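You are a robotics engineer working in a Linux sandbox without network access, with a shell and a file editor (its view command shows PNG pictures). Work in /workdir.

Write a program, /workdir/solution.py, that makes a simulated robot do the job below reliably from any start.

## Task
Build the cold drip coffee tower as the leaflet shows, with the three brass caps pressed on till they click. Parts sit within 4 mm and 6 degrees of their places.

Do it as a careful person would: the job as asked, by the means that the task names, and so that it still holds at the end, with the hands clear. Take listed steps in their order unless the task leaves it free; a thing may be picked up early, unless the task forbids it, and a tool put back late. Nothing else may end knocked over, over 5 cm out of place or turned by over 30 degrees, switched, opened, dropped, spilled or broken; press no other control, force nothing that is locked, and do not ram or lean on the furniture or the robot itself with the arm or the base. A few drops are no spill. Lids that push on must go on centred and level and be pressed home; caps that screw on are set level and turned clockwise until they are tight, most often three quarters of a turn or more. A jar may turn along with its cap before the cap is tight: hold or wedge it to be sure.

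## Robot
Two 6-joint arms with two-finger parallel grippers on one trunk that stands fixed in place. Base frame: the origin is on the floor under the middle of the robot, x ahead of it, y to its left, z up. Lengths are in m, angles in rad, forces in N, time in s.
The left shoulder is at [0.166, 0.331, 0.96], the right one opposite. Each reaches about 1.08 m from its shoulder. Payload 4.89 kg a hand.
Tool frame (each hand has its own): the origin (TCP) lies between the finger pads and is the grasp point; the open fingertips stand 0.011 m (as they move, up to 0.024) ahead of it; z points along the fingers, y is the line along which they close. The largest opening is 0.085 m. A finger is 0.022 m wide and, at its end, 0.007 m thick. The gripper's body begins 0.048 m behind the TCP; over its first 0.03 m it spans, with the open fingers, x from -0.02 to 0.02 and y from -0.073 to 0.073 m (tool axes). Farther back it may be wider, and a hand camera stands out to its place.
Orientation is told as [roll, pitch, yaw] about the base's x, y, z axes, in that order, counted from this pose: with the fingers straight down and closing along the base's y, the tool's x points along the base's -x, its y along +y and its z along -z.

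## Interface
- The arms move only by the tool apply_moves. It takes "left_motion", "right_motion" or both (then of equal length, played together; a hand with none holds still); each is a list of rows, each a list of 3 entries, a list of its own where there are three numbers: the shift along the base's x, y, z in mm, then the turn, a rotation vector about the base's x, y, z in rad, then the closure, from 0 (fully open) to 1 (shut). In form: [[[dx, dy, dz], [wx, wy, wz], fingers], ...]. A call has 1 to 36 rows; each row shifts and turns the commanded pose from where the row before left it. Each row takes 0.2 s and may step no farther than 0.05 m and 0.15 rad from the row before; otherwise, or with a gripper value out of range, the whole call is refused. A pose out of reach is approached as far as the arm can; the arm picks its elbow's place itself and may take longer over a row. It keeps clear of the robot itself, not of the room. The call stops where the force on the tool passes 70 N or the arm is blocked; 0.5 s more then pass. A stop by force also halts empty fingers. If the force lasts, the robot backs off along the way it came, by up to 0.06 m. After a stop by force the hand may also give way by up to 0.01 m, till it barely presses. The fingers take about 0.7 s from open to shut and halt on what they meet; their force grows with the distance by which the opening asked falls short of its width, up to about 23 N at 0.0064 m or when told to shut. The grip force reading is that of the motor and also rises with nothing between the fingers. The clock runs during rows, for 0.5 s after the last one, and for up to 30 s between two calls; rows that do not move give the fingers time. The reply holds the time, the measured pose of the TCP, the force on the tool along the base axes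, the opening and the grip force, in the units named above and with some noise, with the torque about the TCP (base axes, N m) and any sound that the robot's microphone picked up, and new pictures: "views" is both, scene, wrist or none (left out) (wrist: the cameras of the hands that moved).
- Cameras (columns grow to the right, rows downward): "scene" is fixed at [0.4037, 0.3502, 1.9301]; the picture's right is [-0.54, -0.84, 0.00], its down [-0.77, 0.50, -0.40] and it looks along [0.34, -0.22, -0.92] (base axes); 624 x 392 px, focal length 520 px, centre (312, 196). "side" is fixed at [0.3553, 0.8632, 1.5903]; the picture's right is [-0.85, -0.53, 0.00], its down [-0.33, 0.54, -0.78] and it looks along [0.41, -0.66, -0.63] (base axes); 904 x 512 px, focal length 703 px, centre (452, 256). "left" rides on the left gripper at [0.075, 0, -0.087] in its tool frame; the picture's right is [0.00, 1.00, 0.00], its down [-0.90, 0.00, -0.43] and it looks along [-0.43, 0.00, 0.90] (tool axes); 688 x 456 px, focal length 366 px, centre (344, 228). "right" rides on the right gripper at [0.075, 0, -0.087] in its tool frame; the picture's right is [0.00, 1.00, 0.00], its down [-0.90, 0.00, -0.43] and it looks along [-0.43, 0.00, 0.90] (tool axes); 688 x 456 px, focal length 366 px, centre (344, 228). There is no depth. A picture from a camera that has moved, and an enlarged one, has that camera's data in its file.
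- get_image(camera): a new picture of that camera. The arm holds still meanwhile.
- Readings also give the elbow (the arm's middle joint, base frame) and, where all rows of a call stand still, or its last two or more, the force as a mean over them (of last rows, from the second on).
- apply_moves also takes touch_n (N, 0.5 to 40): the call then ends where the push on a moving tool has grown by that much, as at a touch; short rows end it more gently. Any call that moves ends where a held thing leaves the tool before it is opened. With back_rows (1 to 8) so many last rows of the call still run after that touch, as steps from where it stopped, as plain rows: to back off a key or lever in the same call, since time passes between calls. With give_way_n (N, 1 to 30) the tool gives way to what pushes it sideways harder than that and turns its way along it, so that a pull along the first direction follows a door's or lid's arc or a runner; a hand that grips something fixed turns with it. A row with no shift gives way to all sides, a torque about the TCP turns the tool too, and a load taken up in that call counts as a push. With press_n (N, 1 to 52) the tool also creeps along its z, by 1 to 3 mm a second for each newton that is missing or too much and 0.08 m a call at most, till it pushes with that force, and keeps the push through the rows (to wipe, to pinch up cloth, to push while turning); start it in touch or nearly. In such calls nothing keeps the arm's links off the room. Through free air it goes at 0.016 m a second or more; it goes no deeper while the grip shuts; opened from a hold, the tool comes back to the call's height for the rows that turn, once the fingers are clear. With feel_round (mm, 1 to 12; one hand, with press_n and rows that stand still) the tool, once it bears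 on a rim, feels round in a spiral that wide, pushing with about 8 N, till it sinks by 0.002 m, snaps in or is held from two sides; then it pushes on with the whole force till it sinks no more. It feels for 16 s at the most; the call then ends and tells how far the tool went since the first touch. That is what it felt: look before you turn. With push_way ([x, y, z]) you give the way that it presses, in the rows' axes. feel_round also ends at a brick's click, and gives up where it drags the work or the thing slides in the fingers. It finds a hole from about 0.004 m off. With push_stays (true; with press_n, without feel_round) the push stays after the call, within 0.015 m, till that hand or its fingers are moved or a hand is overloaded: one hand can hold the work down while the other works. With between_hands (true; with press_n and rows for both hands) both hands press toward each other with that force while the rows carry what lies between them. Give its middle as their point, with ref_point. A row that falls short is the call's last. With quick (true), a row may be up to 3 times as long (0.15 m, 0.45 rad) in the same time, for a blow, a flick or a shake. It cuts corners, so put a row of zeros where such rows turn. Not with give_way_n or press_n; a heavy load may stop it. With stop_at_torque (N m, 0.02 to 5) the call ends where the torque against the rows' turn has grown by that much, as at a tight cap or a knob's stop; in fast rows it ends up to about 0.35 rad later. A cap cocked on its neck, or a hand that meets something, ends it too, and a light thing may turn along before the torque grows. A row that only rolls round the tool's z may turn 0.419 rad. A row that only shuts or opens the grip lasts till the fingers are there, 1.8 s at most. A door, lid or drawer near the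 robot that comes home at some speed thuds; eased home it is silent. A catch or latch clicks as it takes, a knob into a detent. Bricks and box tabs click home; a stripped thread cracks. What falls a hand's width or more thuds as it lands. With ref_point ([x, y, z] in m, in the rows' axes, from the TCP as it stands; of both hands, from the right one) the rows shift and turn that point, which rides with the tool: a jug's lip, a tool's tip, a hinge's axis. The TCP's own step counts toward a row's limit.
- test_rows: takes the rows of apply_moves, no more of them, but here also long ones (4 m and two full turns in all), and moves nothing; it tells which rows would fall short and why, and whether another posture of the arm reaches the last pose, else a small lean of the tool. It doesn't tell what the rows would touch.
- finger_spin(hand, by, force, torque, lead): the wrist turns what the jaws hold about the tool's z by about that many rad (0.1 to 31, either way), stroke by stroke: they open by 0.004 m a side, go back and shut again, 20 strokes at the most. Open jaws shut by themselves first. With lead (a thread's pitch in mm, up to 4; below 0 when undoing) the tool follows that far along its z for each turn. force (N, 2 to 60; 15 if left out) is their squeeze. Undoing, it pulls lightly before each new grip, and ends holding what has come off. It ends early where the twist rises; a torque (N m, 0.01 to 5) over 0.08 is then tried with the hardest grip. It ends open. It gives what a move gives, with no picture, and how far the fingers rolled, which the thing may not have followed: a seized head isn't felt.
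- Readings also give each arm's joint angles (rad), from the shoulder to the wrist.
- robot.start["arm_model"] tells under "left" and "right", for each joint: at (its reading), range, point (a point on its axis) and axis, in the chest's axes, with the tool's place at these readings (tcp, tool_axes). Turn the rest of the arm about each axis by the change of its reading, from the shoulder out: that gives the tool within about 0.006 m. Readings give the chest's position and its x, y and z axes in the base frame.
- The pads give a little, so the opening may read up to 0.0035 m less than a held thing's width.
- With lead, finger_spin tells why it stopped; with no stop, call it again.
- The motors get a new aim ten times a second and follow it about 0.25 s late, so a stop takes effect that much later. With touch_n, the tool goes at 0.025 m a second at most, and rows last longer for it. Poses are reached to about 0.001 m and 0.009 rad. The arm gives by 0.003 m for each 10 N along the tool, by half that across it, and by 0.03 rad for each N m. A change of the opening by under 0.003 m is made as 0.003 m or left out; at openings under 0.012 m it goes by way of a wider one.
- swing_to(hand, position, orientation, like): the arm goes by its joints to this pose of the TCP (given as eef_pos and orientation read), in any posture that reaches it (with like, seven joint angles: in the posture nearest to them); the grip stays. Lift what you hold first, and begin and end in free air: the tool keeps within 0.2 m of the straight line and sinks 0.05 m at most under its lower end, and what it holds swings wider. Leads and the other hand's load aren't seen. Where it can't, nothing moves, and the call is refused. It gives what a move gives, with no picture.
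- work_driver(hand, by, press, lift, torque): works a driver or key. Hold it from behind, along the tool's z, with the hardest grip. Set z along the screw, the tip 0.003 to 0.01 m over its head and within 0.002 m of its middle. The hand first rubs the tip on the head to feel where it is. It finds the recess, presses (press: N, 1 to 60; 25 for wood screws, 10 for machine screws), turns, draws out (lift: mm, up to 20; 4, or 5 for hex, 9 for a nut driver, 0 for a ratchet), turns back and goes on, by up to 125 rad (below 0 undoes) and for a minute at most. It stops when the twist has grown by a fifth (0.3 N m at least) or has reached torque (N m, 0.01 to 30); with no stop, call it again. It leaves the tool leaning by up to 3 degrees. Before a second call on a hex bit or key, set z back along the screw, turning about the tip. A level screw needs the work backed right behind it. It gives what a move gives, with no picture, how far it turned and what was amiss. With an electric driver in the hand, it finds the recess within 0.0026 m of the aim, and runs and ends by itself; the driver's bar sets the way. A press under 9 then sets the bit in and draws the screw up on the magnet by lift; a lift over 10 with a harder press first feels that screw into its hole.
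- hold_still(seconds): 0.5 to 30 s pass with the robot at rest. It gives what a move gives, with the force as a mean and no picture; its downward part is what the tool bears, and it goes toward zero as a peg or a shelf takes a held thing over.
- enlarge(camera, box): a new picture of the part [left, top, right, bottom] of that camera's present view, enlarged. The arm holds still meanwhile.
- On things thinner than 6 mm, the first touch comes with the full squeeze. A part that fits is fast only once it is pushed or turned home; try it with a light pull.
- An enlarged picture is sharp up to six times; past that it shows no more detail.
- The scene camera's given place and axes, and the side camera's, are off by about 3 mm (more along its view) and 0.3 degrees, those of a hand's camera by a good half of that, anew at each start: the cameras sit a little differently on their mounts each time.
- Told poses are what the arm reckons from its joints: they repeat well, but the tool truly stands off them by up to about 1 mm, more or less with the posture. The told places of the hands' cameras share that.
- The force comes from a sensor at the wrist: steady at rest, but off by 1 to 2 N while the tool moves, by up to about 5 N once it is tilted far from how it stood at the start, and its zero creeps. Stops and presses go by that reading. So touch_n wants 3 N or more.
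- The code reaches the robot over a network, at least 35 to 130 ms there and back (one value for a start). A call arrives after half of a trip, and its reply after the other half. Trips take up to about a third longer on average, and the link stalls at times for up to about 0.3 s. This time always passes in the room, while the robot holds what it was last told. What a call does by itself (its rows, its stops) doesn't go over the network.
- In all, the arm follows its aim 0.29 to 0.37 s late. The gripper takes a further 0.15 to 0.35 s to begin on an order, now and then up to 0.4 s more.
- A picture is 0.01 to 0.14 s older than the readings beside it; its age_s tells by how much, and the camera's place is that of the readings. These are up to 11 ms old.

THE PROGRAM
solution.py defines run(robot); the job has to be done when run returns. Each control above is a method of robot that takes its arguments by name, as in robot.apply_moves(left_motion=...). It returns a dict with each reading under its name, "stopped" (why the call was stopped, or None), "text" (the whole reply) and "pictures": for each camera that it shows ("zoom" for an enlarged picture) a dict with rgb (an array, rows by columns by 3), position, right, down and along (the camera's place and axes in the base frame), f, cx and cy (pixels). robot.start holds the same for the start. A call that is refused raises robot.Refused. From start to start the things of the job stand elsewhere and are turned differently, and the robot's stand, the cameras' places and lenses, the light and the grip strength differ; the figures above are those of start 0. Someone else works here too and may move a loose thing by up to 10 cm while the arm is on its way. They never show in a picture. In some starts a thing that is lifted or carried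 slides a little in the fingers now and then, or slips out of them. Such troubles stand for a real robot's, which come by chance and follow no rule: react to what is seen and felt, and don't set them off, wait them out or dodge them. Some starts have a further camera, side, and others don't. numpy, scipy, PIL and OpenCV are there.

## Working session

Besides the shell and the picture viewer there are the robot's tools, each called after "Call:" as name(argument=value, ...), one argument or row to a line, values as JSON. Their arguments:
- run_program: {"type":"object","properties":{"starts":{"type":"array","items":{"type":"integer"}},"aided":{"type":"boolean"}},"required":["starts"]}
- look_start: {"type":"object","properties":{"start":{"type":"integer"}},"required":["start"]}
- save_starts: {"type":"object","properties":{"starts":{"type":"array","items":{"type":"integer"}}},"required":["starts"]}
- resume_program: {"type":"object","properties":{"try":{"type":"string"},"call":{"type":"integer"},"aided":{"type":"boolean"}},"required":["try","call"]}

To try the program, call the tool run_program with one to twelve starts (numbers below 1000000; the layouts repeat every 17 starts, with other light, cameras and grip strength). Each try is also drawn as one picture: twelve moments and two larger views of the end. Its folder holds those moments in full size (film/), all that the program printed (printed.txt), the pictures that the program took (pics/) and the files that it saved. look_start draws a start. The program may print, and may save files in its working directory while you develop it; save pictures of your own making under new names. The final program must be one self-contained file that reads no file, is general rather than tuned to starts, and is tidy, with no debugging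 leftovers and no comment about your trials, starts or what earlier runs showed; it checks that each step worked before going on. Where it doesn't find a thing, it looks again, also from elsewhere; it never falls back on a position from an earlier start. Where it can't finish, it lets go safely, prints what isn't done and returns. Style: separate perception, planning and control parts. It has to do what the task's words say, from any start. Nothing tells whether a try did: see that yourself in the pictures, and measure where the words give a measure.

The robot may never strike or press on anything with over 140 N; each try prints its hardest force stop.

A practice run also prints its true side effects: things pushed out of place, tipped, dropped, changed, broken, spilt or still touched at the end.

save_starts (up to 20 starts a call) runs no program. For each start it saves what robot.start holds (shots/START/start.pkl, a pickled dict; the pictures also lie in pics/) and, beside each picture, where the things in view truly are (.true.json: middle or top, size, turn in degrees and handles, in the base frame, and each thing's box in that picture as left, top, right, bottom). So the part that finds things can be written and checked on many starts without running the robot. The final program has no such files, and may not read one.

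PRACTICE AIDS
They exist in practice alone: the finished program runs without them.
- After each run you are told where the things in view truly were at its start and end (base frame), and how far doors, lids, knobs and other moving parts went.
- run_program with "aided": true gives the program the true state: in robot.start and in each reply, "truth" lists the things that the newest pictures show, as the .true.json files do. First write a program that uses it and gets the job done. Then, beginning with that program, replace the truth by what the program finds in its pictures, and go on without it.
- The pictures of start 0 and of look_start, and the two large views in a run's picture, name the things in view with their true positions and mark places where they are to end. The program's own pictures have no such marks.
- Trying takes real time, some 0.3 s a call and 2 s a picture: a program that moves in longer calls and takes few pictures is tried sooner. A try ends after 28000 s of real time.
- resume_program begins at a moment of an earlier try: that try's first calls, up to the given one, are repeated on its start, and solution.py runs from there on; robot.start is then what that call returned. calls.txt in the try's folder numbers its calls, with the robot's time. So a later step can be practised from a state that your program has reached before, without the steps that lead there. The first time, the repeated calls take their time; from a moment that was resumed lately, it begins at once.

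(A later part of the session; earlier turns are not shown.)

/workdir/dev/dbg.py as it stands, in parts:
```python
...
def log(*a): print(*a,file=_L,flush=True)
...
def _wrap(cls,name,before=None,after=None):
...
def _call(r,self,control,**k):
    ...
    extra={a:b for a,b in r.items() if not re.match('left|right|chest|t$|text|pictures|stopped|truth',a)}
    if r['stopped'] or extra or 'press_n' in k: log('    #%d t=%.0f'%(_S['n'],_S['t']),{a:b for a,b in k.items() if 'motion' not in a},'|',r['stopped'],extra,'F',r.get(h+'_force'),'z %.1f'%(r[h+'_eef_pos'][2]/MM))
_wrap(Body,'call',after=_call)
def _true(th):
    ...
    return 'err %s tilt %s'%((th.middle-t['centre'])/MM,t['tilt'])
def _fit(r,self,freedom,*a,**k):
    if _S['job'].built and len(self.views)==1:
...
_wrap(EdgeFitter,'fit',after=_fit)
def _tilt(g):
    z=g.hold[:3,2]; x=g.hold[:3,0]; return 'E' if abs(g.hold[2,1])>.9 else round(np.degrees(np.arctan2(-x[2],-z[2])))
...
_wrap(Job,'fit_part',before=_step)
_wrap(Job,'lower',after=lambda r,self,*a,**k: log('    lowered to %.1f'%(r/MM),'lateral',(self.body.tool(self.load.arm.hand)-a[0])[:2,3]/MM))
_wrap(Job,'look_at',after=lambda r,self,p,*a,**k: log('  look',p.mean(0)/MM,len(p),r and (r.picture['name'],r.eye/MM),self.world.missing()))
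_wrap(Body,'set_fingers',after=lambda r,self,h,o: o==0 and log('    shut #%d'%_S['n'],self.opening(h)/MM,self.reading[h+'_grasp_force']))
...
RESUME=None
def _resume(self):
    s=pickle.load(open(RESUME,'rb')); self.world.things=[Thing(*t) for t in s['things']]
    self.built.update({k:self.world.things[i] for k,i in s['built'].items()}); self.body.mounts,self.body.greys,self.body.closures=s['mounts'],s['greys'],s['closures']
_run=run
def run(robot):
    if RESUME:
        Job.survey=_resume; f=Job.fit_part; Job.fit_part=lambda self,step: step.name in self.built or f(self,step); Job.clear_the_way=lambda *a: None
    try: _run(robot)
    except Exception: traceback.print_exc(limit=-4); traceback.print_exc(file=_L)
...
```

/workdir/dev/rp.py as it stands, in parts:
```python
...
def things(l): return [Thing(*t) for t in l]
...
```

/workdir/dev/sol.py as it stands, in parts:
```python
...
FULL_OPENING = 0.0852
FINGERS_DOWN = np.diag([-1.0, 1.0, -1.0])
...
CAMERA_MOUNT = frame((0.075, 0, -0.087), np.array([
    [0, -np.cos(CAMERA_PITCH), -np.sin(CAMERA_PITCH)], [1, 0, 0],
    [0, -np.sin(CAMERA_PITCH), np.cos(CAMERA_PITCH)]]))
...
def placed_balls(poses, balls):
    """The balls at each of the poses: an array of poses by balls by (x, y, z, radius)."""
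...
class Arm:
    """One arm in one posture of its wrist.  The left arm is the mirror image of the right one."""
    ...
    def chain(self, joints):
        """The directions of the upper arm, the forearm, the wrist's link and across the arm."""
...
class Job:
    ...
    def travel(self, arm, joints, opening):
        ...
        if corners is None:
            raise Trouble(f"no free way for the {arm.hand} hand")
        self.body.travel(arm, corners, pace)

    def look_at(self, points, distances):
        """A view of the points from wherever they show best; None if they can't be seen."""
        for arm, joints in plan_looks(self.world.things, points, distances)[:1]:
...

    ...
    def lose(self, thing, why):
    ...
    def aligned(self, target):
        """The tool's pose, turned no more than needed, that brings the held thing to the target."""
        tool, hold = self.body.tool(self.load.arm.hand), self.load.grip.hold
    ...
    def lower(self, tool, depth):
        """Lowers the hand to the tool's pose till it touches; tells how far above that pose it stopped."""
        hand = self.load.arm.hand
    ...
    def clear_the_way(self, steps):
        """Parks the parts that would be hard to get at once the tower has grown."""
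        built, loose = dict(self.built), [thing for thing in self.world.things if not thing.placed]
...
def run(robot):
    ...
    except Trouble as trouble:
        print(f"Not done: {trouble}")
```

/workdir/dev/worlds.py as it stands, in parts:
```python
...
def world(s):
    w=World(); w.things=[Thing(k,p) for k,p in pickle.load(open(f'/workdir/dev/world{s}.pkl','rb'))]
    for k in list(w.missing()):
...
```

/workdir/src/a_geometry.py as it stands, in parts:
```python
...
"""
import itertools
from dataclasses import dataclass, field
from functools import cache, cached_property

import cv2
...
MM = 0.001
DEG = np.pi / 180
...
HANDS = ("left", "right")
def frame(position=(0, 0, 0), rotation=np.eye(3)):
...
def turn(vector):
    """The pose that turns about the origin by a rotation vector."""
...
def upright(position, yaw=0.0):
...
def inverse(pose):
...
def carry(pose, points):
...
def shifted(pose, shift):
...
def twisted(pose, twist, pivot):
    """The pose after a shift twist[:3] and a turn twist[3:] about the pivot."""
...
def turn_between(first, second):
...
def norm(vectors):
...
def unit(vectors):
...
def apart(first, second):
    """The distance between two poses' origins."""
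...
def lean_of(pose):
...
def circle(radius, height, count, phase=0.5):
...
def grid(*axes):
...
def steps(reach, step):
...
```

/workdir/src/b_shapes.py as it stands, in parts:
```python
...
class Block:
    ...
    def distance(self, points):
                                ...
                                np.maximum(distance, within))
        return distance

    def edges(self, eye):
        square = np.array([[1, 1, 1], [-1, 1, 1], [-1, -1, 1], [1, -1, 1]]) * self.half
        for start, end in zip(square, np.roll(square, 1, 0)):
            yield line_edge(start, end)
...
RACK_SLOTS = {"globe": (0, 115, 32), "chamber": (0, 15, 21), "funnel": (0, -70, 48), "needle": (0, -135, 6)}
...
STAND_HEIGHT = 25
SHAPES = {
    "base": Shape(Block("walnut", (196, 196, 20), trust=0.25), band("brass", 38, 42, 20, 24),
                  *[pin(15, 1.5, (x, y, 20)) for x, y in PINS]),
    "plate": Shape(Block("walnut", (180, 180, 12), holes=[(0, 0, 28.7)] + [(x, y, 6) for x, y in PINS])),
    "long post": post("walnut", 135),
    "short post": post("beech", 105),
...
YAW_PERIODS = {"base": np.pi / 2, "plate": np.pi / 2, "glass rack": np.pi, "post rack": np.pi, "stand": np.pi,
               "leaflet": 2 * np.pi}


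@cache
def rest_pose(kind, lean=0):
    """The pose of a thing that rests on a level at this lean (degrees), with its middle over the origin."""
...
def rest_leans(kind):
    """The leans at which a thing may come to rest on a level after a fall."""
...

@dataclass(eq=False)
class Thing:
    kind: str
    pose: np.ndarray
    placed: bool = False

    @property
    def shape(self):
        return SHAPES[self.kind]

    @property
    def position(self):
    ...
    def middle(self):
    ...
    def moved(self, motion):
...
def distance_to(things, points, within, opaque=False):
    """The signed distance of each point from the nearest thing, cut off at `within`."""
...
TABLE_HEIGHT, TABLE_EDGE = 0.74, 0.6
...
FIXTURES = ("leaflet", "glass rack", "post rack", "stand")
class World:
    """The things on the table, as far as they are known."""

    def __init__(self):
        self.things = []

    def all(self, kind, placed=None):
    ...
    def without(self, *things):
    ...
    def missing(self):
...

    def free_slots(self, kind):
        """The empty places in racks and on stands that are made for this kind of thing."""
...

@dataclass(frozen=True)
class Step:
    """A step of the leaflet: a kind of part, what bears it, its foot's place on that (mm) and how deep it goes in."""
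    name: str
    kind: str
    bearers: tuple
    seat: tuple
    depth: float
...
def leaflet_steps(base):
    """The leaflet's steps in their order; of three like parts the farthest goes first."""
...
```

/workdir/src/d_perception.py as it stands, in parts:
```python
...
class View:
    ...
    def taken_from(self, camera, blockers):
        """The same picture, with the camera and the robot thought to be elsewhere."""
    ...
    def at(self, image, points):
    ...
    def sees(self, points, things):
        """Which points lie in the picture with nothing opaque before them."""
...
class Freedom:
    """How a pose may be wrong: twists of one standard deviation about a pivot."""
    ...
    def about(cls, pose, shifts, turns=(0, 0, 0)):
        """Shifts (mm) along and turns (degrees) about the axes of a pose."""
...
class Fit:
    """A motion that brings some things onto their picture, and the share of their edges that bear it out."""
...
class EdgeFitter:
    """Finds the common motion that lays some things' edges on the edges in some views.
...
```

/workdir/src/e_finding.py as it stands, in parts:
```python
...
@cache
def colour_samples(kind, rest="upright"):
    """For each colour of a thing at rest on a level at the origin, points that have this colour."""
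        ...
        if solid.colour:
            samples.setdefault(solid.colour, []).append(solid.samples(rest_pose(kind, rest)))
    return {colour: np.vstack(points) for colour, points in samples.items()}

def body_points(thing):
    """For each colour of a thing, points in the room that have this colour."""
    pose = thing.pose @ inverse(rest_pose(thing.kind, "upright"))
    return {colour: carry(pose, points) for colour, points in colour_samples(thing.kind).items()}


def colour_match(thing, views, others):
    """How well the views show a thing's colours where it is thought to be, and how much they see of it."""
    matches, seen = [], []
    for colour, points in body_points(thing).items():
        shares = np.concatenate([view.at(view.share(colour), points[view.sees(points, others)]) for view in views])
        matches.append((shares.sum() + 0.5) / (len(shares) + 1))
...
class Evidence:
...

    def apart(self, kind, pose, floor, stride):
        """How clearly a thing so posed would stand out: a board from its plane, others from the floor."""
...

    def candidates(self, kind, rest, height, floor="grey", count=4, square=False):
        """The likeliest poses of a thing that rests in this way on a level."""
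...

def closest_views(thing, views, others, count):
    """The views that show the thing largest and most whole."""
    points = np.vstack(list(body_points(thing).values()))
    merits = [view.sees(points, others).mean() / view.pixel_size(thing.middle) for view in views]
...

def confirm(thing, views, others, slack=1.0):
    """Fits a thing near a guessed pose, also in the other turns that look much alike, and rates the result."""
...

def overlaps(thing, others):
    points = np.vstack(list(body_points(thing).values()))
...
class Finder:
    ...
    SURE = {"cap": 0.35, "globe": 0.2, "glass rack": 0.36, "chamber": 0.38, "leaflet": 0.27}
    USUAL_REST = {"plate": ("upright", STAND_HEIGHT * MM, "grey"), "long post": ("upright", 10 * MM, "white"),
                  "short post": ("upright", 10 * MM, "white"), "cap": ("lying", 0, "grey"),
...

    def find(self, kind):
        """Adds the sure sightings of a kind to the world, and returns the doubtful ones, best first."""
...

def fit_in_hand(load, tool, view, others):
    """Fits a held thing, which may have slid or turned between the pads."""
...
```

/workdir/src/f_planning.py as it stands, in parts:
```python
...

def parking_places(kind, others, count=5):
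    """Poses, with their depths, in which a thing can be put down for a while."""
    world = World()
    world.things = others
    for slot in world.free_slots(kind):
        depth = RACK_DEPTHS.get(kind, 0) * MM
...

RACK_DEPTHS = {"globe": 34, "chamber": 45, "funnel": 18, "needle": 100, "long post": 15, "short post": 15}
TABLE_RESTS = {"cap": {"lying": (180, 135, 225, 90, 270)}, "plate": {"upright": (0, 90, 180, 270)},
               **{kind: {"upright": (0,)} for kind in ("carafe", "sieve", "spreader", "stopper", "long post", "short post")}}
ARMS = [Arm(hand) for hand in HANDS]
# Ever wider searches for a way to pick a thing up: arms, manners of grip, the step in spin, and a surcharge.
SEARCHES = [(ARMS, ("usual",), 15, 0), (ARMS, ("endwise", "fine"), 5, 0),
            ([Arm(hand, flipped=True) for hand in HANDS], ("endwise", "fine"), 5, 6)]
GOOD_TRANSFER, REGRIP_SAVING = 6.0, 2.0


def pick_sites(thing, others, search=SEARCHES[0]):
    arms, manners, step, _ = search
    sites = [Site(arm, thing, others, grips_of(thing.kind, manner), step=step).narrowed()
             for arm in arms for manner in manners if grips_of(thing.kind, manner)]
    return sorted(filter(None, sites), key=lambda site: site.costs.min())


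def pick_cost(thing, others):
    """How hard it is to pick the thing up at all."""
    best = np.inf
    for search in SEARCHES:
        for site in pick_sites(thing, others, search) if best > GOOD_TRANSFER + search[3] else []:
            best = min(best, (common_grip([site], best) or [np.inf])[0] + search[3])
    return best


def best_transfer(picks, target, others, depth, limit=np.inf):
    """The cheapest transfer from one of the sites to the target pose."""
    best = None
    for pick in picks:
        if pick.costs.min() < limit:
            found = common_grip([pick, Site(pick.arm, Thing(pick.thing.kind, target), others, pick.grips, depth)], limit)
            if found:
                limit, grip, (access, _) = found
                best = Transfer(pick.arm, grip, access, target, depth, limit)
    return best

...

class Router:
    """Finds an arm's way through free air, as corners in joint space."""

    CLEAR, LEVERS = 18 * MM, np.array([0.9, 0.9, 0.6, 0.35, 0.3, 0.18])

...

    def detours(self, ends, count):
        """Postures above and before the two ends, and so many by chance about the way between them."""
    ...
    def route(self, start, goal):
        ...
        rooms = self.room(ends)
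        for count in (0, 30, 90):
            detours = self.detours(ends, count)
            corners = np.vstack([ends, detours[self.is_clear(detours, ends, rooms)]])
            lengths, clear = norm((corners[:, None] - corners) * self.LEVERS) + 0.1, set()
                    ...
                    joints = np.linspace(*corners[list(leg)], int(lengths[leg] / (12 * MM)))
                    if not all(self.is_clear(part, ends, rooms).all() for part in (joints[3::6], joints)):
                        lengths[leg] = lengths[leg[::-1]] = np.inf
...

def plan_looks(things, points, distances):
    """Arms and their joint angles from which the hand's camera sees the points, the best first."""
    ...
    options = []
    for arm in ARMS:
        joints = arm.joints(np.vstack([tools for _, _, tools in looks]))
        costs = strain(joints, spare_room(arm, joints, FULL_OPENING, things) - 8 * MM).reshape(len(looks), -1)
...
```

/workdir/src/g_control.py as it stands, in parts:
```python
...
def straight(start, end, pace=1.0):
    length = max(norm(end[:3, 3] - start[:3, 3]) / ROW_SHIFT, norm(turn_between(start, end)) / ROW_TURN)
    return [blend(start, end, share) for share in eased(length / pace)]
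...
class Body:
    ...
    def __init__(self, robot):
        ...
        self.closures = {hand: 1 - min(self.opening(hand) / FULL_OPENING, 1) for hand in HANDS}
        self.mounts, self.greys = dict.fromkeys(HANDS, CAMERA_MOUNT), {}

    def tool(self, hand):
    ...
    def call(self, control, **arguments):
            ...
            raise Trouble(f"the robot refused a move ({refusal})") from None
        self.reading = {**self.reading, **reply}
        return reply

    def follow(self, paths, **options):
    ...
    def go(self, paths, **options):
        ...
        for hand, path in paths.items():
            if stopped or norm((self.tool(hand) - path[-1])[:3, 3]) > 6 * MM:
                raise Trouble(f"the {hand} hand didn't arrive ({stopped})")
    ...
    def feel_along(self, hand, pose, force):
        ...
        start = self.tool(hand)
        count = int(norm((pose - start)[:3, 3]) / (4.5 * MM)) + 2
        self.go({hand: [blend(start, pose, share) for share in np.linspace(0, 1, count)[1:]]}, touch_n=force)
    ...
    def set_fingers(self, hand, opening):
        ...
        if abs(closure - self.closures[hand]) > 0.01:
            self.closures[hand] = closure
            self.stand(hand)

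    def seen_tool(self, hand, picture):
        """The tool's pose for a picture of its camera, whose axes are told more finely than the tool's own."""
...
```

```bash
cd /workdir; python - <<'E'
p='src/b_shapes.py'; s=open(p).read()
s=s.replace('''               "leaflet": 2 * np.pi}

''','''               "leaflet": 2 * np.pi}

''')
s=s.replace('''    """The things on the table, as far as they are known."""

    def __init__(self):
        self.things = []
''','''    """The things on the table as far as they are known, and for the lost kinds the poses they were last thought in."""

    def __init__(self, things=()):
        self.things, self.lost = list(things), {}
''')
s=s.replace('''    def free_slots(self, kind):''','''    def lose(self, thing, *other_poses):
        self.things.remove(thing)
        self.lost.setdefault(thing.kind, []).extend([thing.pose, *other_poses])

    def free_slots(self, kind):''')
s=s.replace("    return distance\n\n\n\nTABLE_HEIGHT","    return distance\n\n\nTABLE_HEIGHT").replace("\n\n\n\n\n@dataclass(frozen=True)\nclass Step","\n\n\n@dataclass(frozen=True)\nclass Step")
open(p,'w').write(s)

p='src/e_finding.py'; s=open(p).read()
s=s.replace('''def colour_samples(kind, rest="upright"):''','''def colour_samples(kind, lean=0):''').replace("solid.samples(rest_pose(kind, rest))","solid.samples(rest_pose(kind, lean))")
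old=s[s.index('def body_points(thing):'):s.index('def colour_match')]
s=s.replace(old,'''def body_points(thing):
    """For each colour of a thing, points in the room that have this colour."""
    pose = thing.pose @ inverse(rest_pose(thing.kind))
    return {colour: carry(pose, points) for colour, points in colour_samples(thing.kind).items()}


def all_points(things):
    return np.vstack([points for thing in things for points in body_points(thing).values()])


''')
s=s.replace("np.vstack(list(body_points(thing).values()))","all_points([thing])")
old=s[s.index('    def candidates(self'):s.index('def closest_views')]
s=s.replace(old,'''    def candidates(self, kind, lean, height, floor, count, square=False):
        """The likeliest poses of a thing that rests at this lean on a level."""
        samples, radius = colour_samples(kind, lean), SHAPES[kind].radius
        stride = 2 if radius > 0.07 and (lean % 180 or kind in YAW_PERIODS) else 1
        period = 0 if square else YAW_PERIODS.get(kind, 2 * np.pi if lean % 180 else 0)
        yaws = np.linspace(0, period, int(period * radius / (4 * MM * stride)) + 1, endpoint=False)
        best, best_yaw = 0, 0
        for yaw in yaws:
            pose = upright(Z * height, yaw)
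            inside = np.prod([self.share(colour, carry(pose, points), stride) for colour, points in samples.items()], 0)
            distinct = self.distinct(kind, pose @ rest_pose(kind, lean), floor, stride)
            scores = inside ** (1 / len(samples)) * (0.15 + 0.85 * distinct)
            best, best_yaw = np.maximum(best, scores), np.where(scores > best, yaw, best_yaw)
        peaks = np.argwhere((best == ndimage.maximum_filter(best, 7)) & (best > max(0.5 * best.max(), 0.12)))
        peaks = sorted(map(tuple, peaks), key=lambda peak: -best[peak])[:count]
        return [upright(np.r_[self.CORNER + np.multiply(peak, stride * self.CELL), height], best_yaw[peak])
                @ rest_pose(kind, lean) for peak in peaks]


''')
s=s.replace("def apart(self, kind, pose, floor, stride):","def distinct(self, kind, pose, floor, stride):")
old=s[s.index('def confirm('):s.index('def overlaps')]
s=s.replace(old,'''def resting(thing, across):
    """How a thing may be off that rests on a level: so far across (mm), and a little in lean if it has tipped over."""
    tipped = abs(thing.pose[2, 2]) < 0.95 and thing.kind not in YAW_PERIODS
    swing = min(across * MM / thing.shape.radius / DEG, 10) if tipped or thing.kind in YAW_PERIODS else 0
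    loose = tipped and thing.kind != "cap"
    return Freedom.level(thing.middle, across, 0.3 * across * loose, swing, 0.5 * across * loose)


def confirm(thing, views, others, slack=1.0):
    """Fits a thing near a guessed pose, also in the other turns that look much alike, and rates the result."""
    close, fits = closest_views(thing, views, others, 3), []
    tipped = abs(thing.pose[2, 2]) < 0.95
    period = YAW_PERIODS.get(thing.kind, tipped * (np.pi / 4 if thing.shape.radius < 0.055 else np.pi))
    for yaw in np.arange(0, 2 * np.pi - 0.01, period or 2 * np.pi):
        start = twisted(np.eye(4), np.r_[0, 0, 0, Z * yaw], thing.middle)
        fitter = EdgeFitter([thing], close, others)
        fits.append(fitter.fit(resting(thing, 3.5 * slack), 3 if period else 2, 1.5 * slack * MM, start))
    fit = max(fits, key=lambda each: each.support)
    thing = thing.moved(fit.motion)
    return Sighting(thing, fit.support, colour_match(thing, close or views, others)[0])


''')
old=s[s.index('    USUAL_REST = '):s.index('    def find(self')]
s=s.replace(old,'''    # How the things lie ready that don't stand on the table: the lean, the height and the colour of what is under them.
    USUAL_REST = {"plate": (0, STAND_HEIGHT * MM, "grey"), "long post": (0, 10 * MM, "white"),
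                  "short post": (0, 10 * MM, "white"), "cap": (90, 0, "grey"), "leaflet": (-62, 0, "grey")}

    def __init__(self, world, close_views, far_views):
        self.world, self.close_views, self.views = world, close_views, close_views + far_views

    def boards(self, kind):
        """The heights and colours of the level tops near where a thing was lost."""
        last = np.array([pose[:3, 3] for pose in self.world.lost[kind]])
        tops = {(round(carry(thing.pose, solid.corners[1])[2], 3), solid.colour) for thing in self.world.things
                for solid in thing.shape.solids[:1] if isinstance(solid, Block) and lean_of(thing.pose) < 0.1
                and norm((last - thing.middle)[:, :2]).min() < thing.shape.radius + 0.05}
        return sorted(tops)

    def guesses(self, kind, count):
        """Batches of poses to try for a kind of thing, the more usual ones first."""
        evidence = Evidence(self.views, self.world.things)
        if kind in self.world.lost:
            on_table = [pose for lean in rest_leans(kind) for pose in evidence.candidates(kind, lean, TABLE_HEIGHT, "grey", 2)]
            yield self.world.lost[kind] + self.world.free_slots(kind) + on_table
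            yield [pose for (height, floor), lean in itertools.product(self.boards(kind), rest_leans(kind))
                   for pose in evidence.candidates(kind, lean, height, floor, 1)]
            return
        if kind in RACK_SLOTS:
            yield self.world.free_slots(kind)
        lean, height, floor = self.USUAL_REST.get(kind, (0, 0, "grey"))
        if kind in FIXTURES:
            yield evidence.candidates(kind, lean, TABLE_HEIGHT, floor, count + 2, square=True)
        yield evidence.candidates(kind, lean, TABLE_HEIGHT + height, floor, 2 * count + 1)

''')
old=s[s.index('def fit_in_hand'):]
s=s.replace(old,'''def fit_in_hand(thing, tool, view, others, usual_support):
    """Fits a held thing; tells too whether it has slid or turned between the pads."""
    def freedom(slide, swing):
        return Freedom(Freedom.about(tool, (slide, 0.3, slide), (0.3, swing, 0.3)).twists[[0, 2, 4, 1, 3, 5]], pivot)

    pivot, closing, fitter = carry(tool, Z * 10 * MM), tool[:3, 1], EdgeFitter([thing], [view], others)
    kept = fitter.fit(freedom(0.7, 0.7), 3, 0.8 * MM)
    if kept.support > 0.9 * usual_support:
        return kept, False
    down, above = unit(closing * closing[2] - Z), carry(thing.pose, thing.shape.hull)[:, 2].max() - pivot[2]
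    starts = [twisted(np.eye(4), np.r_[down * drop, closing * swing * DEG], pivot)
              for drop in np.arange(0, max(above, 0) + 10 * MM, 12 * MM) for swing in (0, -15, 15)]
    rough = max((fitter.fit(freedom(3.2, 3.5), 3, 1.5 * MM, start) for start in starts), key=lambda fit: fit.support)
    slid = fitter.fit(freedom(1.5, 1.5), 3, 0.8 * MM, rough.motion)
    return (slid, True) if slid.support > kept.support + 0.08 else (kept, False)


def fit_bearers(step, built, view, things):
    """Fits the tower about a step's place as a whole, then each part that is to bear the next one.

    Gives the whole's fit and the bearers as this view shows them.
    """
    seat = step.target(built)[:3, 3]
    near = [part for part in built.values() if part.position[2] + part.shape.high[2] > seat[2] - 40 * MM]
    others = [thing for thing in things if thing not in near]
    whole = EdgeFitter(near, [view], others).fit(Freedom.level(seat, 1.0, 0, 0.2))
    motion = whole.motion if whole.support > 0.3 else np.eye(4)
    shown = {part: part.moved(motion) for part in near}
    bearers = {}
    for name in step.bearers:
        part = shown[built[name]]
        around = others + [each for each in shown.values() if each is not part]
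        own = EdgeFitter([part], [view], around).fit(Freedom.level(seat, 0.5, 0))
        bearers[name] = part.moved(own.motion) if own.support > 0.35 else part
    return whole, bearers
''')
open(p,'w').write(s)

p='src/f_planning.py'; s=open(p).read()
s=s.replace('''    world = World()
    world.things = others
    for slot in world.free_slots(kind):''','''    for slot in World(others).free_slots(kind):''')
old=s[s.index('def parking_places'):s.index('ARMS = [')]
s=s.replace(old,'''RACK_DEPTHS = {"globe": 34, "chamber": 45, "funnel": 18, "needle": 100, "long post": 15, "short post": 15}
# The leans at which things are put down on the bare table.
TABLE_LEANS = {"cap": 90, "plate": 0, "carafe": 0, "sieve": 0, "spreader": 0, "stopper": 0}


def free_spots(kind, others, count):
    """Places on the table with room for a thing and for a hand over it."""
    spots = grid(np.arange(0.66, 0.9, 0.02), np.arange(-0.5, 0.5, 0.02), [TABLE_HEIGHT])
    columns = (spots[:, None] + np.outer([0.008, 0.03, 0.06, 0.16, 0.28], Z)).reshape(-1, 3)
    room = distance_to(others, columns, 0.2).reshape(len(spots), -1).min(1)
    breadth = norm(SHAPES[kind].hull[:, :2]).max()
    merits = np.where((room > breadth + 30 * MM) & (spots[:, 0] > TABLE_EDGE + breadth + 30 * MM),
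                      np.minimum(room, breadth + 0.09) - 0.15 * np.abs(spots[:, 1]), -np.inf)
    for _ in range(count):
        if np.isfinite(merits.max()):
            spot = spots[np.argmax(merits)]
            merits[norm(spots - spot) < 0.11] = -np.inf
            yield spot


def table_places(kind, lean, others):
    yaws = (0, 90, 180, 270) if kind == "plate" else (180, 135, 225, 90, 270, 0) if lean else (0,)
    for spot in free_spots(kind, others, 5):
        yield from ((upright(spot, yaw * DEG) @ rest_pose(kind, lean), 0.0) for yaw in yaws)


def parking_places(kind, others):
    """Poses, with their depths, in which a thing can be put down for a while."""
    for slot in World(others).free_slots(kind):
        depth = RACK_DEPTHS.get(kind, 0) * MM
        yield from ((slot @ turn(Z * yaw), depth) for yaw in np.arange(0, 360, 90 if kind == "plate" else 360) * DEG)
    if kind in TABLE_LEANS:
        yield from table_places(kind, TABLE_LEANS[kind], others)


''')
s=s.replace('''class Router:''','''def plan_righting(thing, others):
    """For a thing that no plan suits: a transfer to a free place, as nearly upright as the hand can turn it."""
    for search in SEARCHES:
        picks = [site for site in pick_sites(thing, others, search) if common_grip([site])]
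        for lean in (0, 30, 55, 75, 90) if picks else ():
            for pose, depth in table_places(thing.kind, lean, others):
                transfer = best_transfer(picks, pose, others, depth)
                if transfer:
                    return transfer
    return None


def plan_putting(load, target, depth, others):
    """How the hand gets at the target with the thing as it holds it; None if it can't."""
    found = common_grip([Site(load.arm, Thing(load.thing.kind, target), others, [load.grip], depth, step=5)])
    return found and found[2][0]


class Router:''')
old=s[s.index('    CLEAR, LEVERS'):s.index('    def detours(self')]
s=s.replace(old,'''    LEVERS = np.array([0.9, 0.9, 0.6, 0.35, 0.3, 0.18])
    # Ever wider searches: the number of chance detours, and the room that is wanted beyond the margins.
    TRIES = [(0, 10 * MM), (30, 10 * MM), (90, 10 * MM), (91, 4 * MM), (200, 1 * MM)]

    def __init__(self, arm, things, opening, load=np.zeros((0, 3))):
        self.arm, self.things, self.opening = arm, things, opening
        self.load = np.c_[load, np.zeros(len(load))]

    def room(self, joints):
        load = gaps(self.things, placed_balls(self.arm.poses(joints), self.load))
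        return np.minimum(spare_room(self.arm, joints, self.opening, self.things).min(1), load.min(1, initial=ROOMY))

    def is_clear(self, joints, ends, rooms, wanted):
        """Whether each posture has room enough; near the ends it needs hardly more than they have."""
        poses, away = self.arm.poses(joints), norm((joints[:, None] - ends) * self.LEVERS)
        needed = np.minimum((np.minimum(rooms, 0.6 * rooms) - 1 * MM + 12 * wanted * away).min(1), wanted)
        over_table = min(TABLE_EDGE + 0.04, self.arm.poses(ends)[:, 0, 3].min() - 0.02)
        nearest = over_table if len(self.load) and wanted > 5 * MM else 0.33
        return (self.room(joints) > needed) & (poses[:, 0, 3] > nearest) & (poses[:, 2, 3] < 1.45)

''')
s=s.replace("for count in (0, 30, 90):","for count, wanted in self.TRIES:").replace("self.is_clear(detours, ends, rooms)","self.is_clear(detours, ends, rooms, wanted)").replace("self.is_clear(part, ends, rooms)","self.is_clear(part, ends, rooms, wanted)")
s=s.replace("def plan_looks(things, points, distances):","def plan_looks(things, points, distances, arms):").replace("    for arm in ARMS:\n        joints = arm.joints(np.vstack","    for arm in arms:\n        joints = arm.joints(np.vstack")
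s=s.replace('''@dataclass
class Access:''','''@dataclass
class Load:
    """A thing in a hand, and how well its edges showed when it was gripped."""
    thing: Thing
    arm: Arm
    grip: Grip
    support: float


@dataclass
class Access:''')
open(p,'w').write(s)
E
cat > src/h_job.py <<'E'


def pointing_down(x, y, z, tilt=0.0):
    return frame((x, y, z)) @ turn(-Y * tilt) @ frame(rotation=FINGERS_DOWN)


WAITING = {"left": pointing_down(0.45, 0.6, 1.1), "right": pointing_down(0.45, -0.6, 1.1)}
OVERVIEWS = [{"left": pointing_down(0.7, 0.46, 1.08), "right": pointing_down(0.7, -0.42, 1.08)},
             {"left": pointing_down(0.72, 0.2, 1.08), "right": pointing_down(0.72, -0.16, 1.08)},
             {"left": pointing_down(0.85, 0.22, 1.08, 0.15), "right": pointing_down(0.87, -0.4, 1.06, 0.15)},
             {"left": pointing_down(0.6, 0.36, 1.02, 0.5), "right": pointing_down(0.62, -0.26, 1.0, 0.55)}]


class Pilot:
    """Leads the arms through free air, round all that is known."""

    def __init__(self, body, world):
        self.body, self.world = body, world

    def withdraw(self, hand):
        if apart(self.body.tool(hand), WAITING[hand]) > 20 * MM:
            self.travel(Arm(hand), Arm(hand).joints(WAITING[hand][None])[0], self.body.opening(hand))

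    def reach(self, arm, tool, opening, load=None):
        """Brings a hand to a pose, with the other arm out of its way."""
        self.withdraw(HANDS[arm.hand == HANDS[0]])
        self.travel(arm, arm.joints(tool[None])[0], opening, load)

    def travel(self, arm, joints, opening, load=None):
        if load:
            skin = carry(inverse(load.grip.hold), load.thing.shape.skin)
            router = Router(arm, self.world.without(load.thing), opening, skin)
        else:
            router = Router(arm, self.world.things, opening)
            self.body.set_fingers(arm.hand, opening)
        corners = router.route(self.body.joints(arm.hand), joints)
        if corners is None:
            raise Trouble(f"no free way for the {arm.hand} hand")
        self.body.travel(arm, corners, 0.75 if load else 1.0)

    def look_at(self, points, distances, arms=ARMS):
        """A view of the points from wherever they show best; None if they can't be seen."""
        for arm, joints in plan_looks(self.world.things, points, distances, arms)[:1]:
            self.reach(arm, arm.poses(joints[None])[0], FULL_OPENING)
            return self.body.look(arm.hand)[0]
        return None


# ============================================================================
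# The job
# ============================================================================

class Scout:
    """Keeps the world model true: finds the things, and checks that they are where they are thought to be."""

    def __init__(self, pilot):
        self.pilot, self.body, self.world = pilot, pilot.body, pilot.world

    def survey(self):
        """Calibrates the cameras and finds the whole kit."""
        body, shots = self.body, {hand: [] for hand in HANDS}
        for poses in [WAITING] + OVERVIEWS:
            body.go({hand: straight(body.tool(hand), poses[hand]) for hand in HANDS})
            if poses is WAITING:
                overview = body.overlook()
            for hand in HANDS:
                shots[hand].append(body.look(hand))
        views = []
        for hand in HANDS:
            body.mounts[hand] = calibrate_mount([view for view, _ in shots[hand][:3]])
            own = [view.taken_from(tool @ body.mounts[hand], view.blockers) for view, tool in shots[hand][1:]]
            body.greys[hand] = table_grey(own, TABLE_HEIGHT)
            for view in own:
                view.grey = body.greys[hand]
            views += own
        overview.grey = body.greys["scene"] = table_grey([overview], TABLE_HEIGHT)
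        self.search(views, [overview])

    def look_at_thing(self, thing):
        return self.pilot.look_at(all_points([thing]), np.array([0.15, 0.2, 0.28]) + thing.shape.radius)

    def search(self, views=(), far_views=()):
        """Looks into the views, then at doubtful sightings and at unseen places, till nothing is missing."""
        world, views, checked = self.world, list(views), []
        places = grid(np.arange(0.62, 1.14, 0.02), np.arange(-0.6, 0.62, 0.02), [TABLE_HEIGHT + 12 * MM])
        hopes = 0.02 + np.max([np.exp(-(norm(places[:, :2] - pose[:2, 3]) / 0.13) ** 2)
                               for poses in world.lost.values() for pose in poses] + [0 * places[:, 0]], 0)
        for _ in range(20):
            finder = Finder(world, views, list(far_views))
            doubtful = [sighting.thing for kind in world.missing() if views for sighting in finder.find(kind)]
            if not world.missing():
                world.lost.clear()
                return
            unchecked = [thing for thing in doubtful if all(norm(thing.middle - done) > 15 * MM for done in checked)]
            if unchecked:
                checked.append(unchecked[0].middle)
                view = self.look_at_thing(unchecked[0])
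            else:
                hopes[distance_to(world.things, places, 10 * MM) < 8 * MM] = 0
                for view in views:
                    hopes[view.sees(places, world.things) & (norm(places - view.eye) < 0.55)] *= 0.01
                close = norm(places[:, None] - places) < 0.07
                aimed = close[np.argmax(close @ hopes)] & (hopes > 0.1 * hopes.max())
                hopes[aimed] *= 0.4
                view = self.pilot.look_at(places[aimed], (0.22, 0.3))
            views += [view] * bool(view)
        raise Trouble(f"not found: {', '.join(world.missing())}")

    def verify(self, thing, view=None, *other_poses):
        """Refines a thing's pose from the view or from a look of its own, and gives it up as lost if it isn't there."""
        for look in (lambda: view, lambda: self.look_at_thing(thing)):
            view = look()
            if view:
                fit = EdgeFitter([thing], [view], self.world.without(thing)).fit(resting(thing, 1.0))
                if fit.support > 0.3 and fit.seen > 12:
                    thing.pose = fit.motion @ thing.pose
                    return
        if view and fit.seen > 12:
            self.world.lose(thing, *other_poses)
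            raise Trouble(f"the {thing.kind} isn't in its place")


class Handler:
    """Picks things up and puts them down."""

    # Where a part that doesn't go in is tried next (mm): along the camera's view, which tells least, and across it.
    PROBES = [(0, 0), (0, 0), (3, 0), (-3, 0), (0, 3), (0, -3), (6, 0), (-6, 0), (4, 4), (-4, -4), (4, -4), (-4, 4)]

    def __init__(self, scout):
        self.scout, self.pilot, self.body, self.world = scout, scout.pilot, scout.body, scout.world
        self.load = None

    # --- Picking up

    def pick(self, thing, transfer):
        """Takes a thing up; False if it lies otherwise than the transfer was planned for."""
        access, hand, others, planned = transfer.pick, transfer.arm.hand, self.world.without(thing), thing.pose
        self.pilot.reach(transfer.arm, shifted(access.tool, access.empty_way), access.opening)
        sighting = confirm(thing, [self.body.look(hand)[0]], others)
        if sighting.merit < 0.2:
            self.world.lose(thing)
            raise Trouble(f"the {thing.kind} isn't where it was")
        moved, thing.pose = norm(sighting.thing.middle - thing.middle), sighting.thing.pose
        if moved > 5 * MM or norm(turn_between(planned, thing.pose)) > 8 * DEG:
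            return False
        tool = thing.pose @ inverse(planned) @ access.tool
        self.body.move(hand, shifted(tool, 0.8 * access.empty_way))
        try:
            self.body.feel_along(hand, tool, 7)
            self.grasp(thing, transfer, inverse(tool) @ thing.pose, sighting.support)
        except Trouble:
            self.let_go(hand, access.opening, shifted(tool, access.empty_way))
            self.world.lose(thing)
            raise
        lifted = shifted(thing.pose, access.loaded_way)
        self.body.move(hand, lifted @ self.load.grip.hold, 0.35)
        self.inspect_load()
        if lifted[2, 3] - thing.position[2] > 3 * MM:
            self.body.move(hand, shifted(self.body.tool(hand), Z * (lifted[2, 3] - thing.position[2])), 0.35)
        return True

    def grasp(self, thing, transfer, meant, support):
        """Shuts the fingers on a thing that is meant to have this pose in the tool's frame."""
        hand = transfer.arm.hand
        view, tool = self.body.look(hand)
        fit = EdgeFitter([thing], [view], self.world.without(thing)).fit(resting(thing, 1.2))
        if fit.support < 0.45 * support:
            raise Trouble(f"the {thing.kind} isn't between the fingers")
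        self.body.set_fingers(hand, 0)
        if abs(self.body.opening(hand) - transfer.grip.width + 1 * MM) > 4 * MM:
            raise Trouble(f"the fingers didn't shut on the {thing.kind} as they should")
        # The pads square the thing up; only its offsets within their plane remain.
        seen, contact = inverse(tool) @ fit.motion @ thing.pose, Z * 10 * MM
        twist = np.r_[carry(seen @ inverse(meant), contact) - contact, turn_between(meant, seen)] * [1, 0, 1, 0, 1, 0]
        hold = inverse(twisted(meant, twist, contact))
        thing.pose = tool @ inverse(hold)
        self.load = Load(thing, transfer.arm, Grip(hold, transfer.grip.width), fit.support)

    def holds(self):
        return self.body.opening(self.load.arm.hand) > 4 * MM and not self.body.slipped

    def inspect_load(self):
        """Measures how the thing sits in the hand; gives the view and the tool's pose in the thing's frame."""
        load, thing = self.load, self.load.thing
        view, tool = self.body.look(load.arm.hand)
        if not self.holds():
            raise Trouble(f"the {thing.kind} slipped out of the hand")
        thing.pose = tool @ inverse(load.grip.hold)
        fit, slid = fit_in_hand(thing, tool, view, self.world.without(thing), load.support)
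        thing.pose = fit.motion @ thing.pose
        hold = inverse(thing.pose) @ tool
        if slid:
            load.grip, load.support = Grip(hold, load.grip.width), fit.support
        return view, hold

    # --- Putting down

    def let_go(self, hand, opening, clear):
        self.body.set_fingers(hand, opening)
        self.body.move(hand, clear, 0.4)

    def aligned(self, target, hold):
        """The tool's pose, turned no more than needed, that brings the held thing to the target."""
        if self.load.thing.kind != "plate":
            off = inverse(target) @ self.body.tool(self.load.arm.hand) @ inverse(hold)
            target = target @ turn(Z * np.arctan2(off[1, 0] - off[0, 1], off[0, 0] + off[1, 1]))
        return target @ hold

    def lower(self, tool, depth, force=5):
        """Lowers the hand to the tool's pose till it touches; tells how far above that pose it stopped."""
        hand = self.load.arm.hand
        heights = [self.body.tool(hand)[2, 3] - tool[2, 3]]
        while heights[-1] > -7 * MM:
            delicate = heights[-1] < 7 * MM or heights[-1] > depth - 6 * MM
            heights.append(heights[-1] - (1.3 if delicate else 4) * MM)
        self.body.follow({hand: [shifted(tool, Z * height) for height in heights]}, touch_n=force)
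        if not self.holds():
            raise Trouble(f"the {self.load.thing.kind} slipped out of the hand")
        return self.body.tool(hand)[2, 3] - tool[2, 3]

    def insert(self, aim, depth):
        """Lowers the held thing into its place, which `aim` finds in a view; gives the pose that it was aimed at."""
        hand = self.load.arm.hand
        for along, across in np.array(self.PROBES) * MM:
            for _ in range(3):
                view, hold = self.inspect_load()
                target = aim(view)
                tool = self.aligned(target, hold)
                tool = shifted(tool, along * unit(np.cross(tool[:3, 1], Z)) + across * tool[:3, 1])
                way = shifted(tool, Z * (depth + 6 * MM))
                far = norm((way - self.body.tool(hand))[:2, 3]) > 7 * MM or norm(turn_between(way, self.body.tool(hand))) > 5 * DEG
                self.body.move(hand, shifted(way, Z * 6 * MM * far), 0.3)
                if not far:
                    break
            height = self.lower(tool, depth)
            if 2.5 * MM < height < depth - 6 * MM:
                height = self.lower(tool, depth, 10)
            if height < max(4 * MM, depth - 8 * MM):
                return tool @ inverse(hold)
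            self.body.move(hand, shifted(self.body.tool(hand), Z * (depth + 10 * MM - height)), 0.3)
        raise Trouble(f"the {self.load.thing.kind} doesn't go in")

    def press_home(self):
        """Presses the held cap down till it clicks."""
        for force in (12, 20, 28, 36):
            reply = self.body.stand(self.load.arm.hand, 5, press_n=force, push_way=[0, 0, -1])
            if "click" in reply["text"]:
                return
        raise Trouble("the cap didn't click")

    def put(self, target, depth, aim=None, press=False):
        """Takes the held thing to the target, lets it go there and checks that it stays."""
        load, thing, hand = self.load, self.load.thing, self.load.arm.hand
        access = plan_putting(load, target, depth, self.world.without(thing))
        if not access:
            raise Trouble(f"the {thing.kind} can't be put there as it is held")
        self.pilot.reach(load.arm, shifted(access.tool, access.loaded_way), load.grip.width, load)
        target = self.insert(aim or (lambda view: target), depth)
        if press:
            self.press_home()
        released, thing.pose, self.load = self.body.tool(hand) @ inverse(load.grip.hold), target, None
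        self.let_go(hand, access.opening, shifted(self.body.tool(hand), access.empty_way))
        self.scout.verify(thing, self.body.look(hand)[0], released)

    def empty_hand(self):
        """Puts a thing that is still held aside, or gives one up as lost that has fallen."""
        load, thing, hand = self.load, self.load.thing, self.load.arm.hand
        self.body.stand(hand, 4)
        if self.holds():
            others = self.world.without(thing)
            places = itertools.chain(parking_places(thing.kind, others),
                                     *(table_places(thing.kind, lean, others) for lean in (0, 90, 55)))
            for pose, depth in places:
                if plan_putting(load, pose, depth, others):
                    return self.put(pose, depth)
            raise Trouble(f"there is no place to put the {thing.kind} down")
        thing.pose, self.load = self.body.tool(hand) @ inverse(load.grip.hold), None
        self.world.lose(thing)
        tool = self.body.tool(hand)
        self.let_go(hand, min(load.grip.width + 10 * MM, FULL_OPENING), shifted(tool, 0.04 * (Z - tool[:3, 2])))


class Job:
    """Follows the leaflet, and takes stock after whatever goes wrong."""

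    MOST_TROUBLES = 8

    def __init__(self, robot):
        self.body, self.world = Body(robot), World()
        self.pilot = Pilot(self.body, self.world)
        self.scout = Scout(self.pilot)
        self.handler = Handler(self.scout)
        self.built, self.steps = {}, []

    def aim(self, step, view):
        """The step's target as a view of the hand shows it."""
        whole, bearers = fit_bearers(step, self.built, view, self.world.things)
        if whole.seen > 40 and whole.support < 0.15:
            raise Trouble("the tower isn't where it was")
        return step.target(bearers)

    def check_storey(self, arms=ARMS):
        """Looks at the parts that have been built in since the last plate."""
        parts = list(itertools.takewhile(lambda part: part.kind not in ("plate", "base"), reversed(self.built.values())))
        tops = np.vstack([carry(part.pose, circle(5 * MM, part.shape.high[2], 4)) for part in parts])
        view = self.pilot.look_at(tops, (0.24, 0.3), arms)
        for part in parts:
            self.scout.verify(part, view)

    def fit_part(self, step):
        """Brings a part one transfer nearer to its place in the tower."""
        thing = min(self.world.all(step.kind, placed=False), key=lambda each: each.middle[0])
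        others = self.world.without(thing)
        plan = plan_transfers(thing, others, step.target(self.built), step.depth * MM)
        transfer = plan[0] if plan else plan_righting(thing, others)
        if not transfer:
            raise Trouble(f"no way to get at the {step.kind}")
        if len(plan) == 1 and step.kind == "plate":
            self.check_storey([transfer.arm])
        if not self.handler.pick(thing, transfer):
            return
        if len(plan) == 1:
            self.handler.put(step.target(self.built), step.depth * MM, partial(self.aim, step), step.kind == "cap")
            thing.placed, self.built[step.name] = True, thing
        else:
            self.handler.put(transfer.target, transfer.depth)

    def clear_the_way(self):
        """Parks the parts that would be hard to get at once the tower has grown."""
        built, loose = dict(self.built), [thing for thing in self.world.things if not thing.placed]
        for step in self.steps_left():
            target = step.target(built)
            thing = min((each for each in loose if each.kind == step.kind), key=lambda each: each.middle[0])
            loose.remove(thing)
            later = loose + list(built.values())
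            if norm((thing.middle - built["base"].middle)[:2]) < 0.3 and step.kind != "plate":
                cost = pick_cost(thing, later)
                if cost > GOOD_TRANSFER - 1 and pick_cost(thing, self.world.without(thing)) < cost - 1:
                    for _ in range(3):
                        plan = plan_transfers(thing, self.world.without(thing), target, step.depth * MM, later)
                        if plan and self.handler.pick(thing, plan[0]):
                            self.handler.put(plan[0].target, plan[0].depth)
                            break
            built[step.name] = Thing(step.kind, target)

    def steps_left(self):
        return [step for step in self.steps if step.name not in self.built]

    def take_stock(self):
        """Empties the hand, finds what is lost, and strikes what has left the tower off the list."""
        if self.handler.load:
            self.handler.empty_hand()
        if self.world.missing():
            self.scout.search(far_views=[self.body.overlook()])
        base = self.world.all("base")[0]
        motion, base.placed = base.pose @ inverse(self.built["base"].pose), True
        self.built = {name: part for name, part in self.built.items() if part in self.world.things}
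        if "base" not in self.built:
            for part in self.built.values():
                part.pose = motion @ part.pose
            self.built = {"base": base, **self.built}

    def build(self):
        self.scout.survey()
        self.built["base"] = self.world.all("base")[0]
        self.steps, attempts = leaflet_steps(self.built["base"]), Counter()
        while self.steps_left():
            step = self.steps_left()[0]
            attempts[step.name] += 1
            if attempts[step.name] > self.MOST_TROUBLES:
                raise Trouble(f"the {step.kind} couldn't be built in")
            try:
                self.take_stock()
                step = self.steps_left()[0]
                if step is self.steps[2]:
                    self.clear_the_way()
                self.fit_part(step)
            except Trouble as trouble:
                print(f"Setback: {trouble}")
        self.check_storey()
        for hand in HANDS:
            self.pilot.withdraw(hand)


def run(robot):
    try:
        Job(robot).build()
    except Trouble as trouble:
        print(f"Not done: {trouble}")
E
python - <<'E'
p='/workdir/src/a_geometry.py'; s=open(p).read()
s=s.replace("import itertools\nfrom dataclasses import dataclass, field\nfrom functools import cache, cached_property","import itertools\nfrom collections import Counter\nfrom dataclasses import dataclass\nfrom functools import cache, cached_property, partial")
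open(p,'w').write(s)
p='/workdir/src/g_control.py'; s=open(p).read()
s=s.replace('''        self.mounts, self.greys = dict.fromkeys(HANDS, CAMERA_MOUNT), {}
''','''        self.mounts, self.greys, self.slipped = dict.fromkeys(HANDS, CAMERA_MOUNT), {}, False
''')
s=s.replace('''        self.reading = {**self.reading, **reply}
''','''        self.reading = {**self.reading, **reply}
        self.slipped |= "left the tool" in (reply["stopped"] or "")
''')
s=s.replace('''            self.closures[hand] = closure
            self.stand(hand)
''','''            self.closures[hand] = closure
            self.stand(hand)
            self.slipped = False
''')
s=s.replace("norm((self.tool(hand) - path[-1])[:3, 3]) > 6 * MM","apart(self.tool(hand), path[-1]) > 6 * MM").replace("max(norm(end[:3, 3] - start[:3, 3]) / ROW_SHIFT","max(apart(start, end) / ROW_SHIFT").replace("int(norm((pose - start)[:3, 3]) / (4.5 * MM))","int(apart(start, pose) / (4.5 * MM))")
open(p,'w').write(s)
p='/workdir/dev/dbg.py'; s=open(p).read()
s=s.replace("_wrap(Job,'lower'","_wrap(Handler,'lower'").replace("_wrap(Job,'look_at'","_wrap(Pilot,'look_at'")
old=s[s.index('def _fit(r,'):s.index('def _tilt')]
s=s.replace(old,'''def _show(tag,r,parts,v,others,pivot):
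    p=parts[-1]; q=p.moved(r.motion)
    log('     ',tag,v.picture.get('name'),p.kind,len(parts),'d',(carry(r.motion,pivot)-pivot)/MM,'w%.1f'%(norm(turn_between(np.eye(4),r.motion))/DEG),'sup %.2f n %d'%(r.support,r.seen),'lean %.1f'%(lean_of(q.pose)/DEG),_true(q))
    _S['recs'].append(dict(tag=tag,name=v.picture.get('name'),camera=v.camera,blockers=v.blockers,grey=v.grey,parts=[(t.kind,t.pose) for t in parts],others=[(t.kind,t.pose) for t in others],motion=r.motion,truth=_S['truth']))
import sys
def _fit(r,self,freedom,*a,**k):
    who=sys._getframe(2).f_code.co_name
    if who in('grasp','verify','fit_bearers'): _show(who,r,self.parts,self.views[0],self.others,freedom.pivot)
_wrap(EdgeFitter,'fit',after=_fit)
_wrap(None,'fit_in_hand',after=lambda r,th,tool,v,others,usual: _show('SLID' if r[1] else 'hand',r[0],[th],v,others,th.position))
def _conf(r,th,views,others,*a):
    if sys._getframe(2).f_code.co_name=='pick': _show('pre c%.2f'%r.colour,Fit(r.thing.pose@inverse(th.pose),r.support),[th],views[0],others,th.middle)
    elif _S['job'].built and r.merit>0.25: log('      sight',th.kind,r.thing.middle/MM,'lean %.0f yaw %.0f sup %.2f col %.2f'%(lean_of(r.thing.pose)/DEG,np.arctan2(*r.thing.pose[1::-1,2])/DEG,r.support,r.colour),_true(r.thing))
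_wrap(None,'confirm',after=_conf)
''')
s=s.replace("if r['stopped'] or extra or 'press_n' in k: log('    #%d t=%.0f'%(_S['n'],_S['t']),{a:b for a,b in k.items() if 'motion' not in a},'|',r['stopped'],extra,","if r['stopped'] or extra or 'press_n' in k: log('    #%d t=%.0f'%(_S['n'],_S['t']),{a:b for a,b in k.items() if 'motion' not in a},'|',(r['stopped'] or '').split(';')[0].replace('the force on the tool changed by as much as was asked','touch'),extra,")
old=s[s.index('def _resume'):s.index("    try: _run(robot)")]
s=s.replace(old,'''def _resume(self):
    j=_S['job']; s=pickle.load(open(RESUME,'rb')); self.world.things[:]=[Thing(*t) for t in s['things']]
    j.built.update({k:self.world.things[i] for k,i in s['built'].items()}); self.body.mounts,self.body.greys,self.body.closures=s['mounts'],s['greys'],s['closures']
_run=run
def run(robot):
    if RESUME: Scout.survey=_resume
''')
open(p,'w').write(s)
for f in('worlds.py',):
    s=open('/workdir/dev/'+f).read().replace("'lying'","90"); open('/workdir/dev/'+f,'w').write(s)
E
python dev/build.py dev/dbg.py; grep -n '"lying"\|"upright"\|yaw_period\|TABLE_RESTS\|"propped"' src/*.py; time python /tmp/t13.py 0 3 7 12
```

```text
0 10s {} [] [] []
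3 11s {} [] [] []
7 12s {} [('spreader', np.float64(2.6)), ('chamber', np.float64(2.8))] [] []
12 11s {'needle': 1} [] [] []
real	0m47.117s
user	0m58.030s
sys	0m0.962s
```

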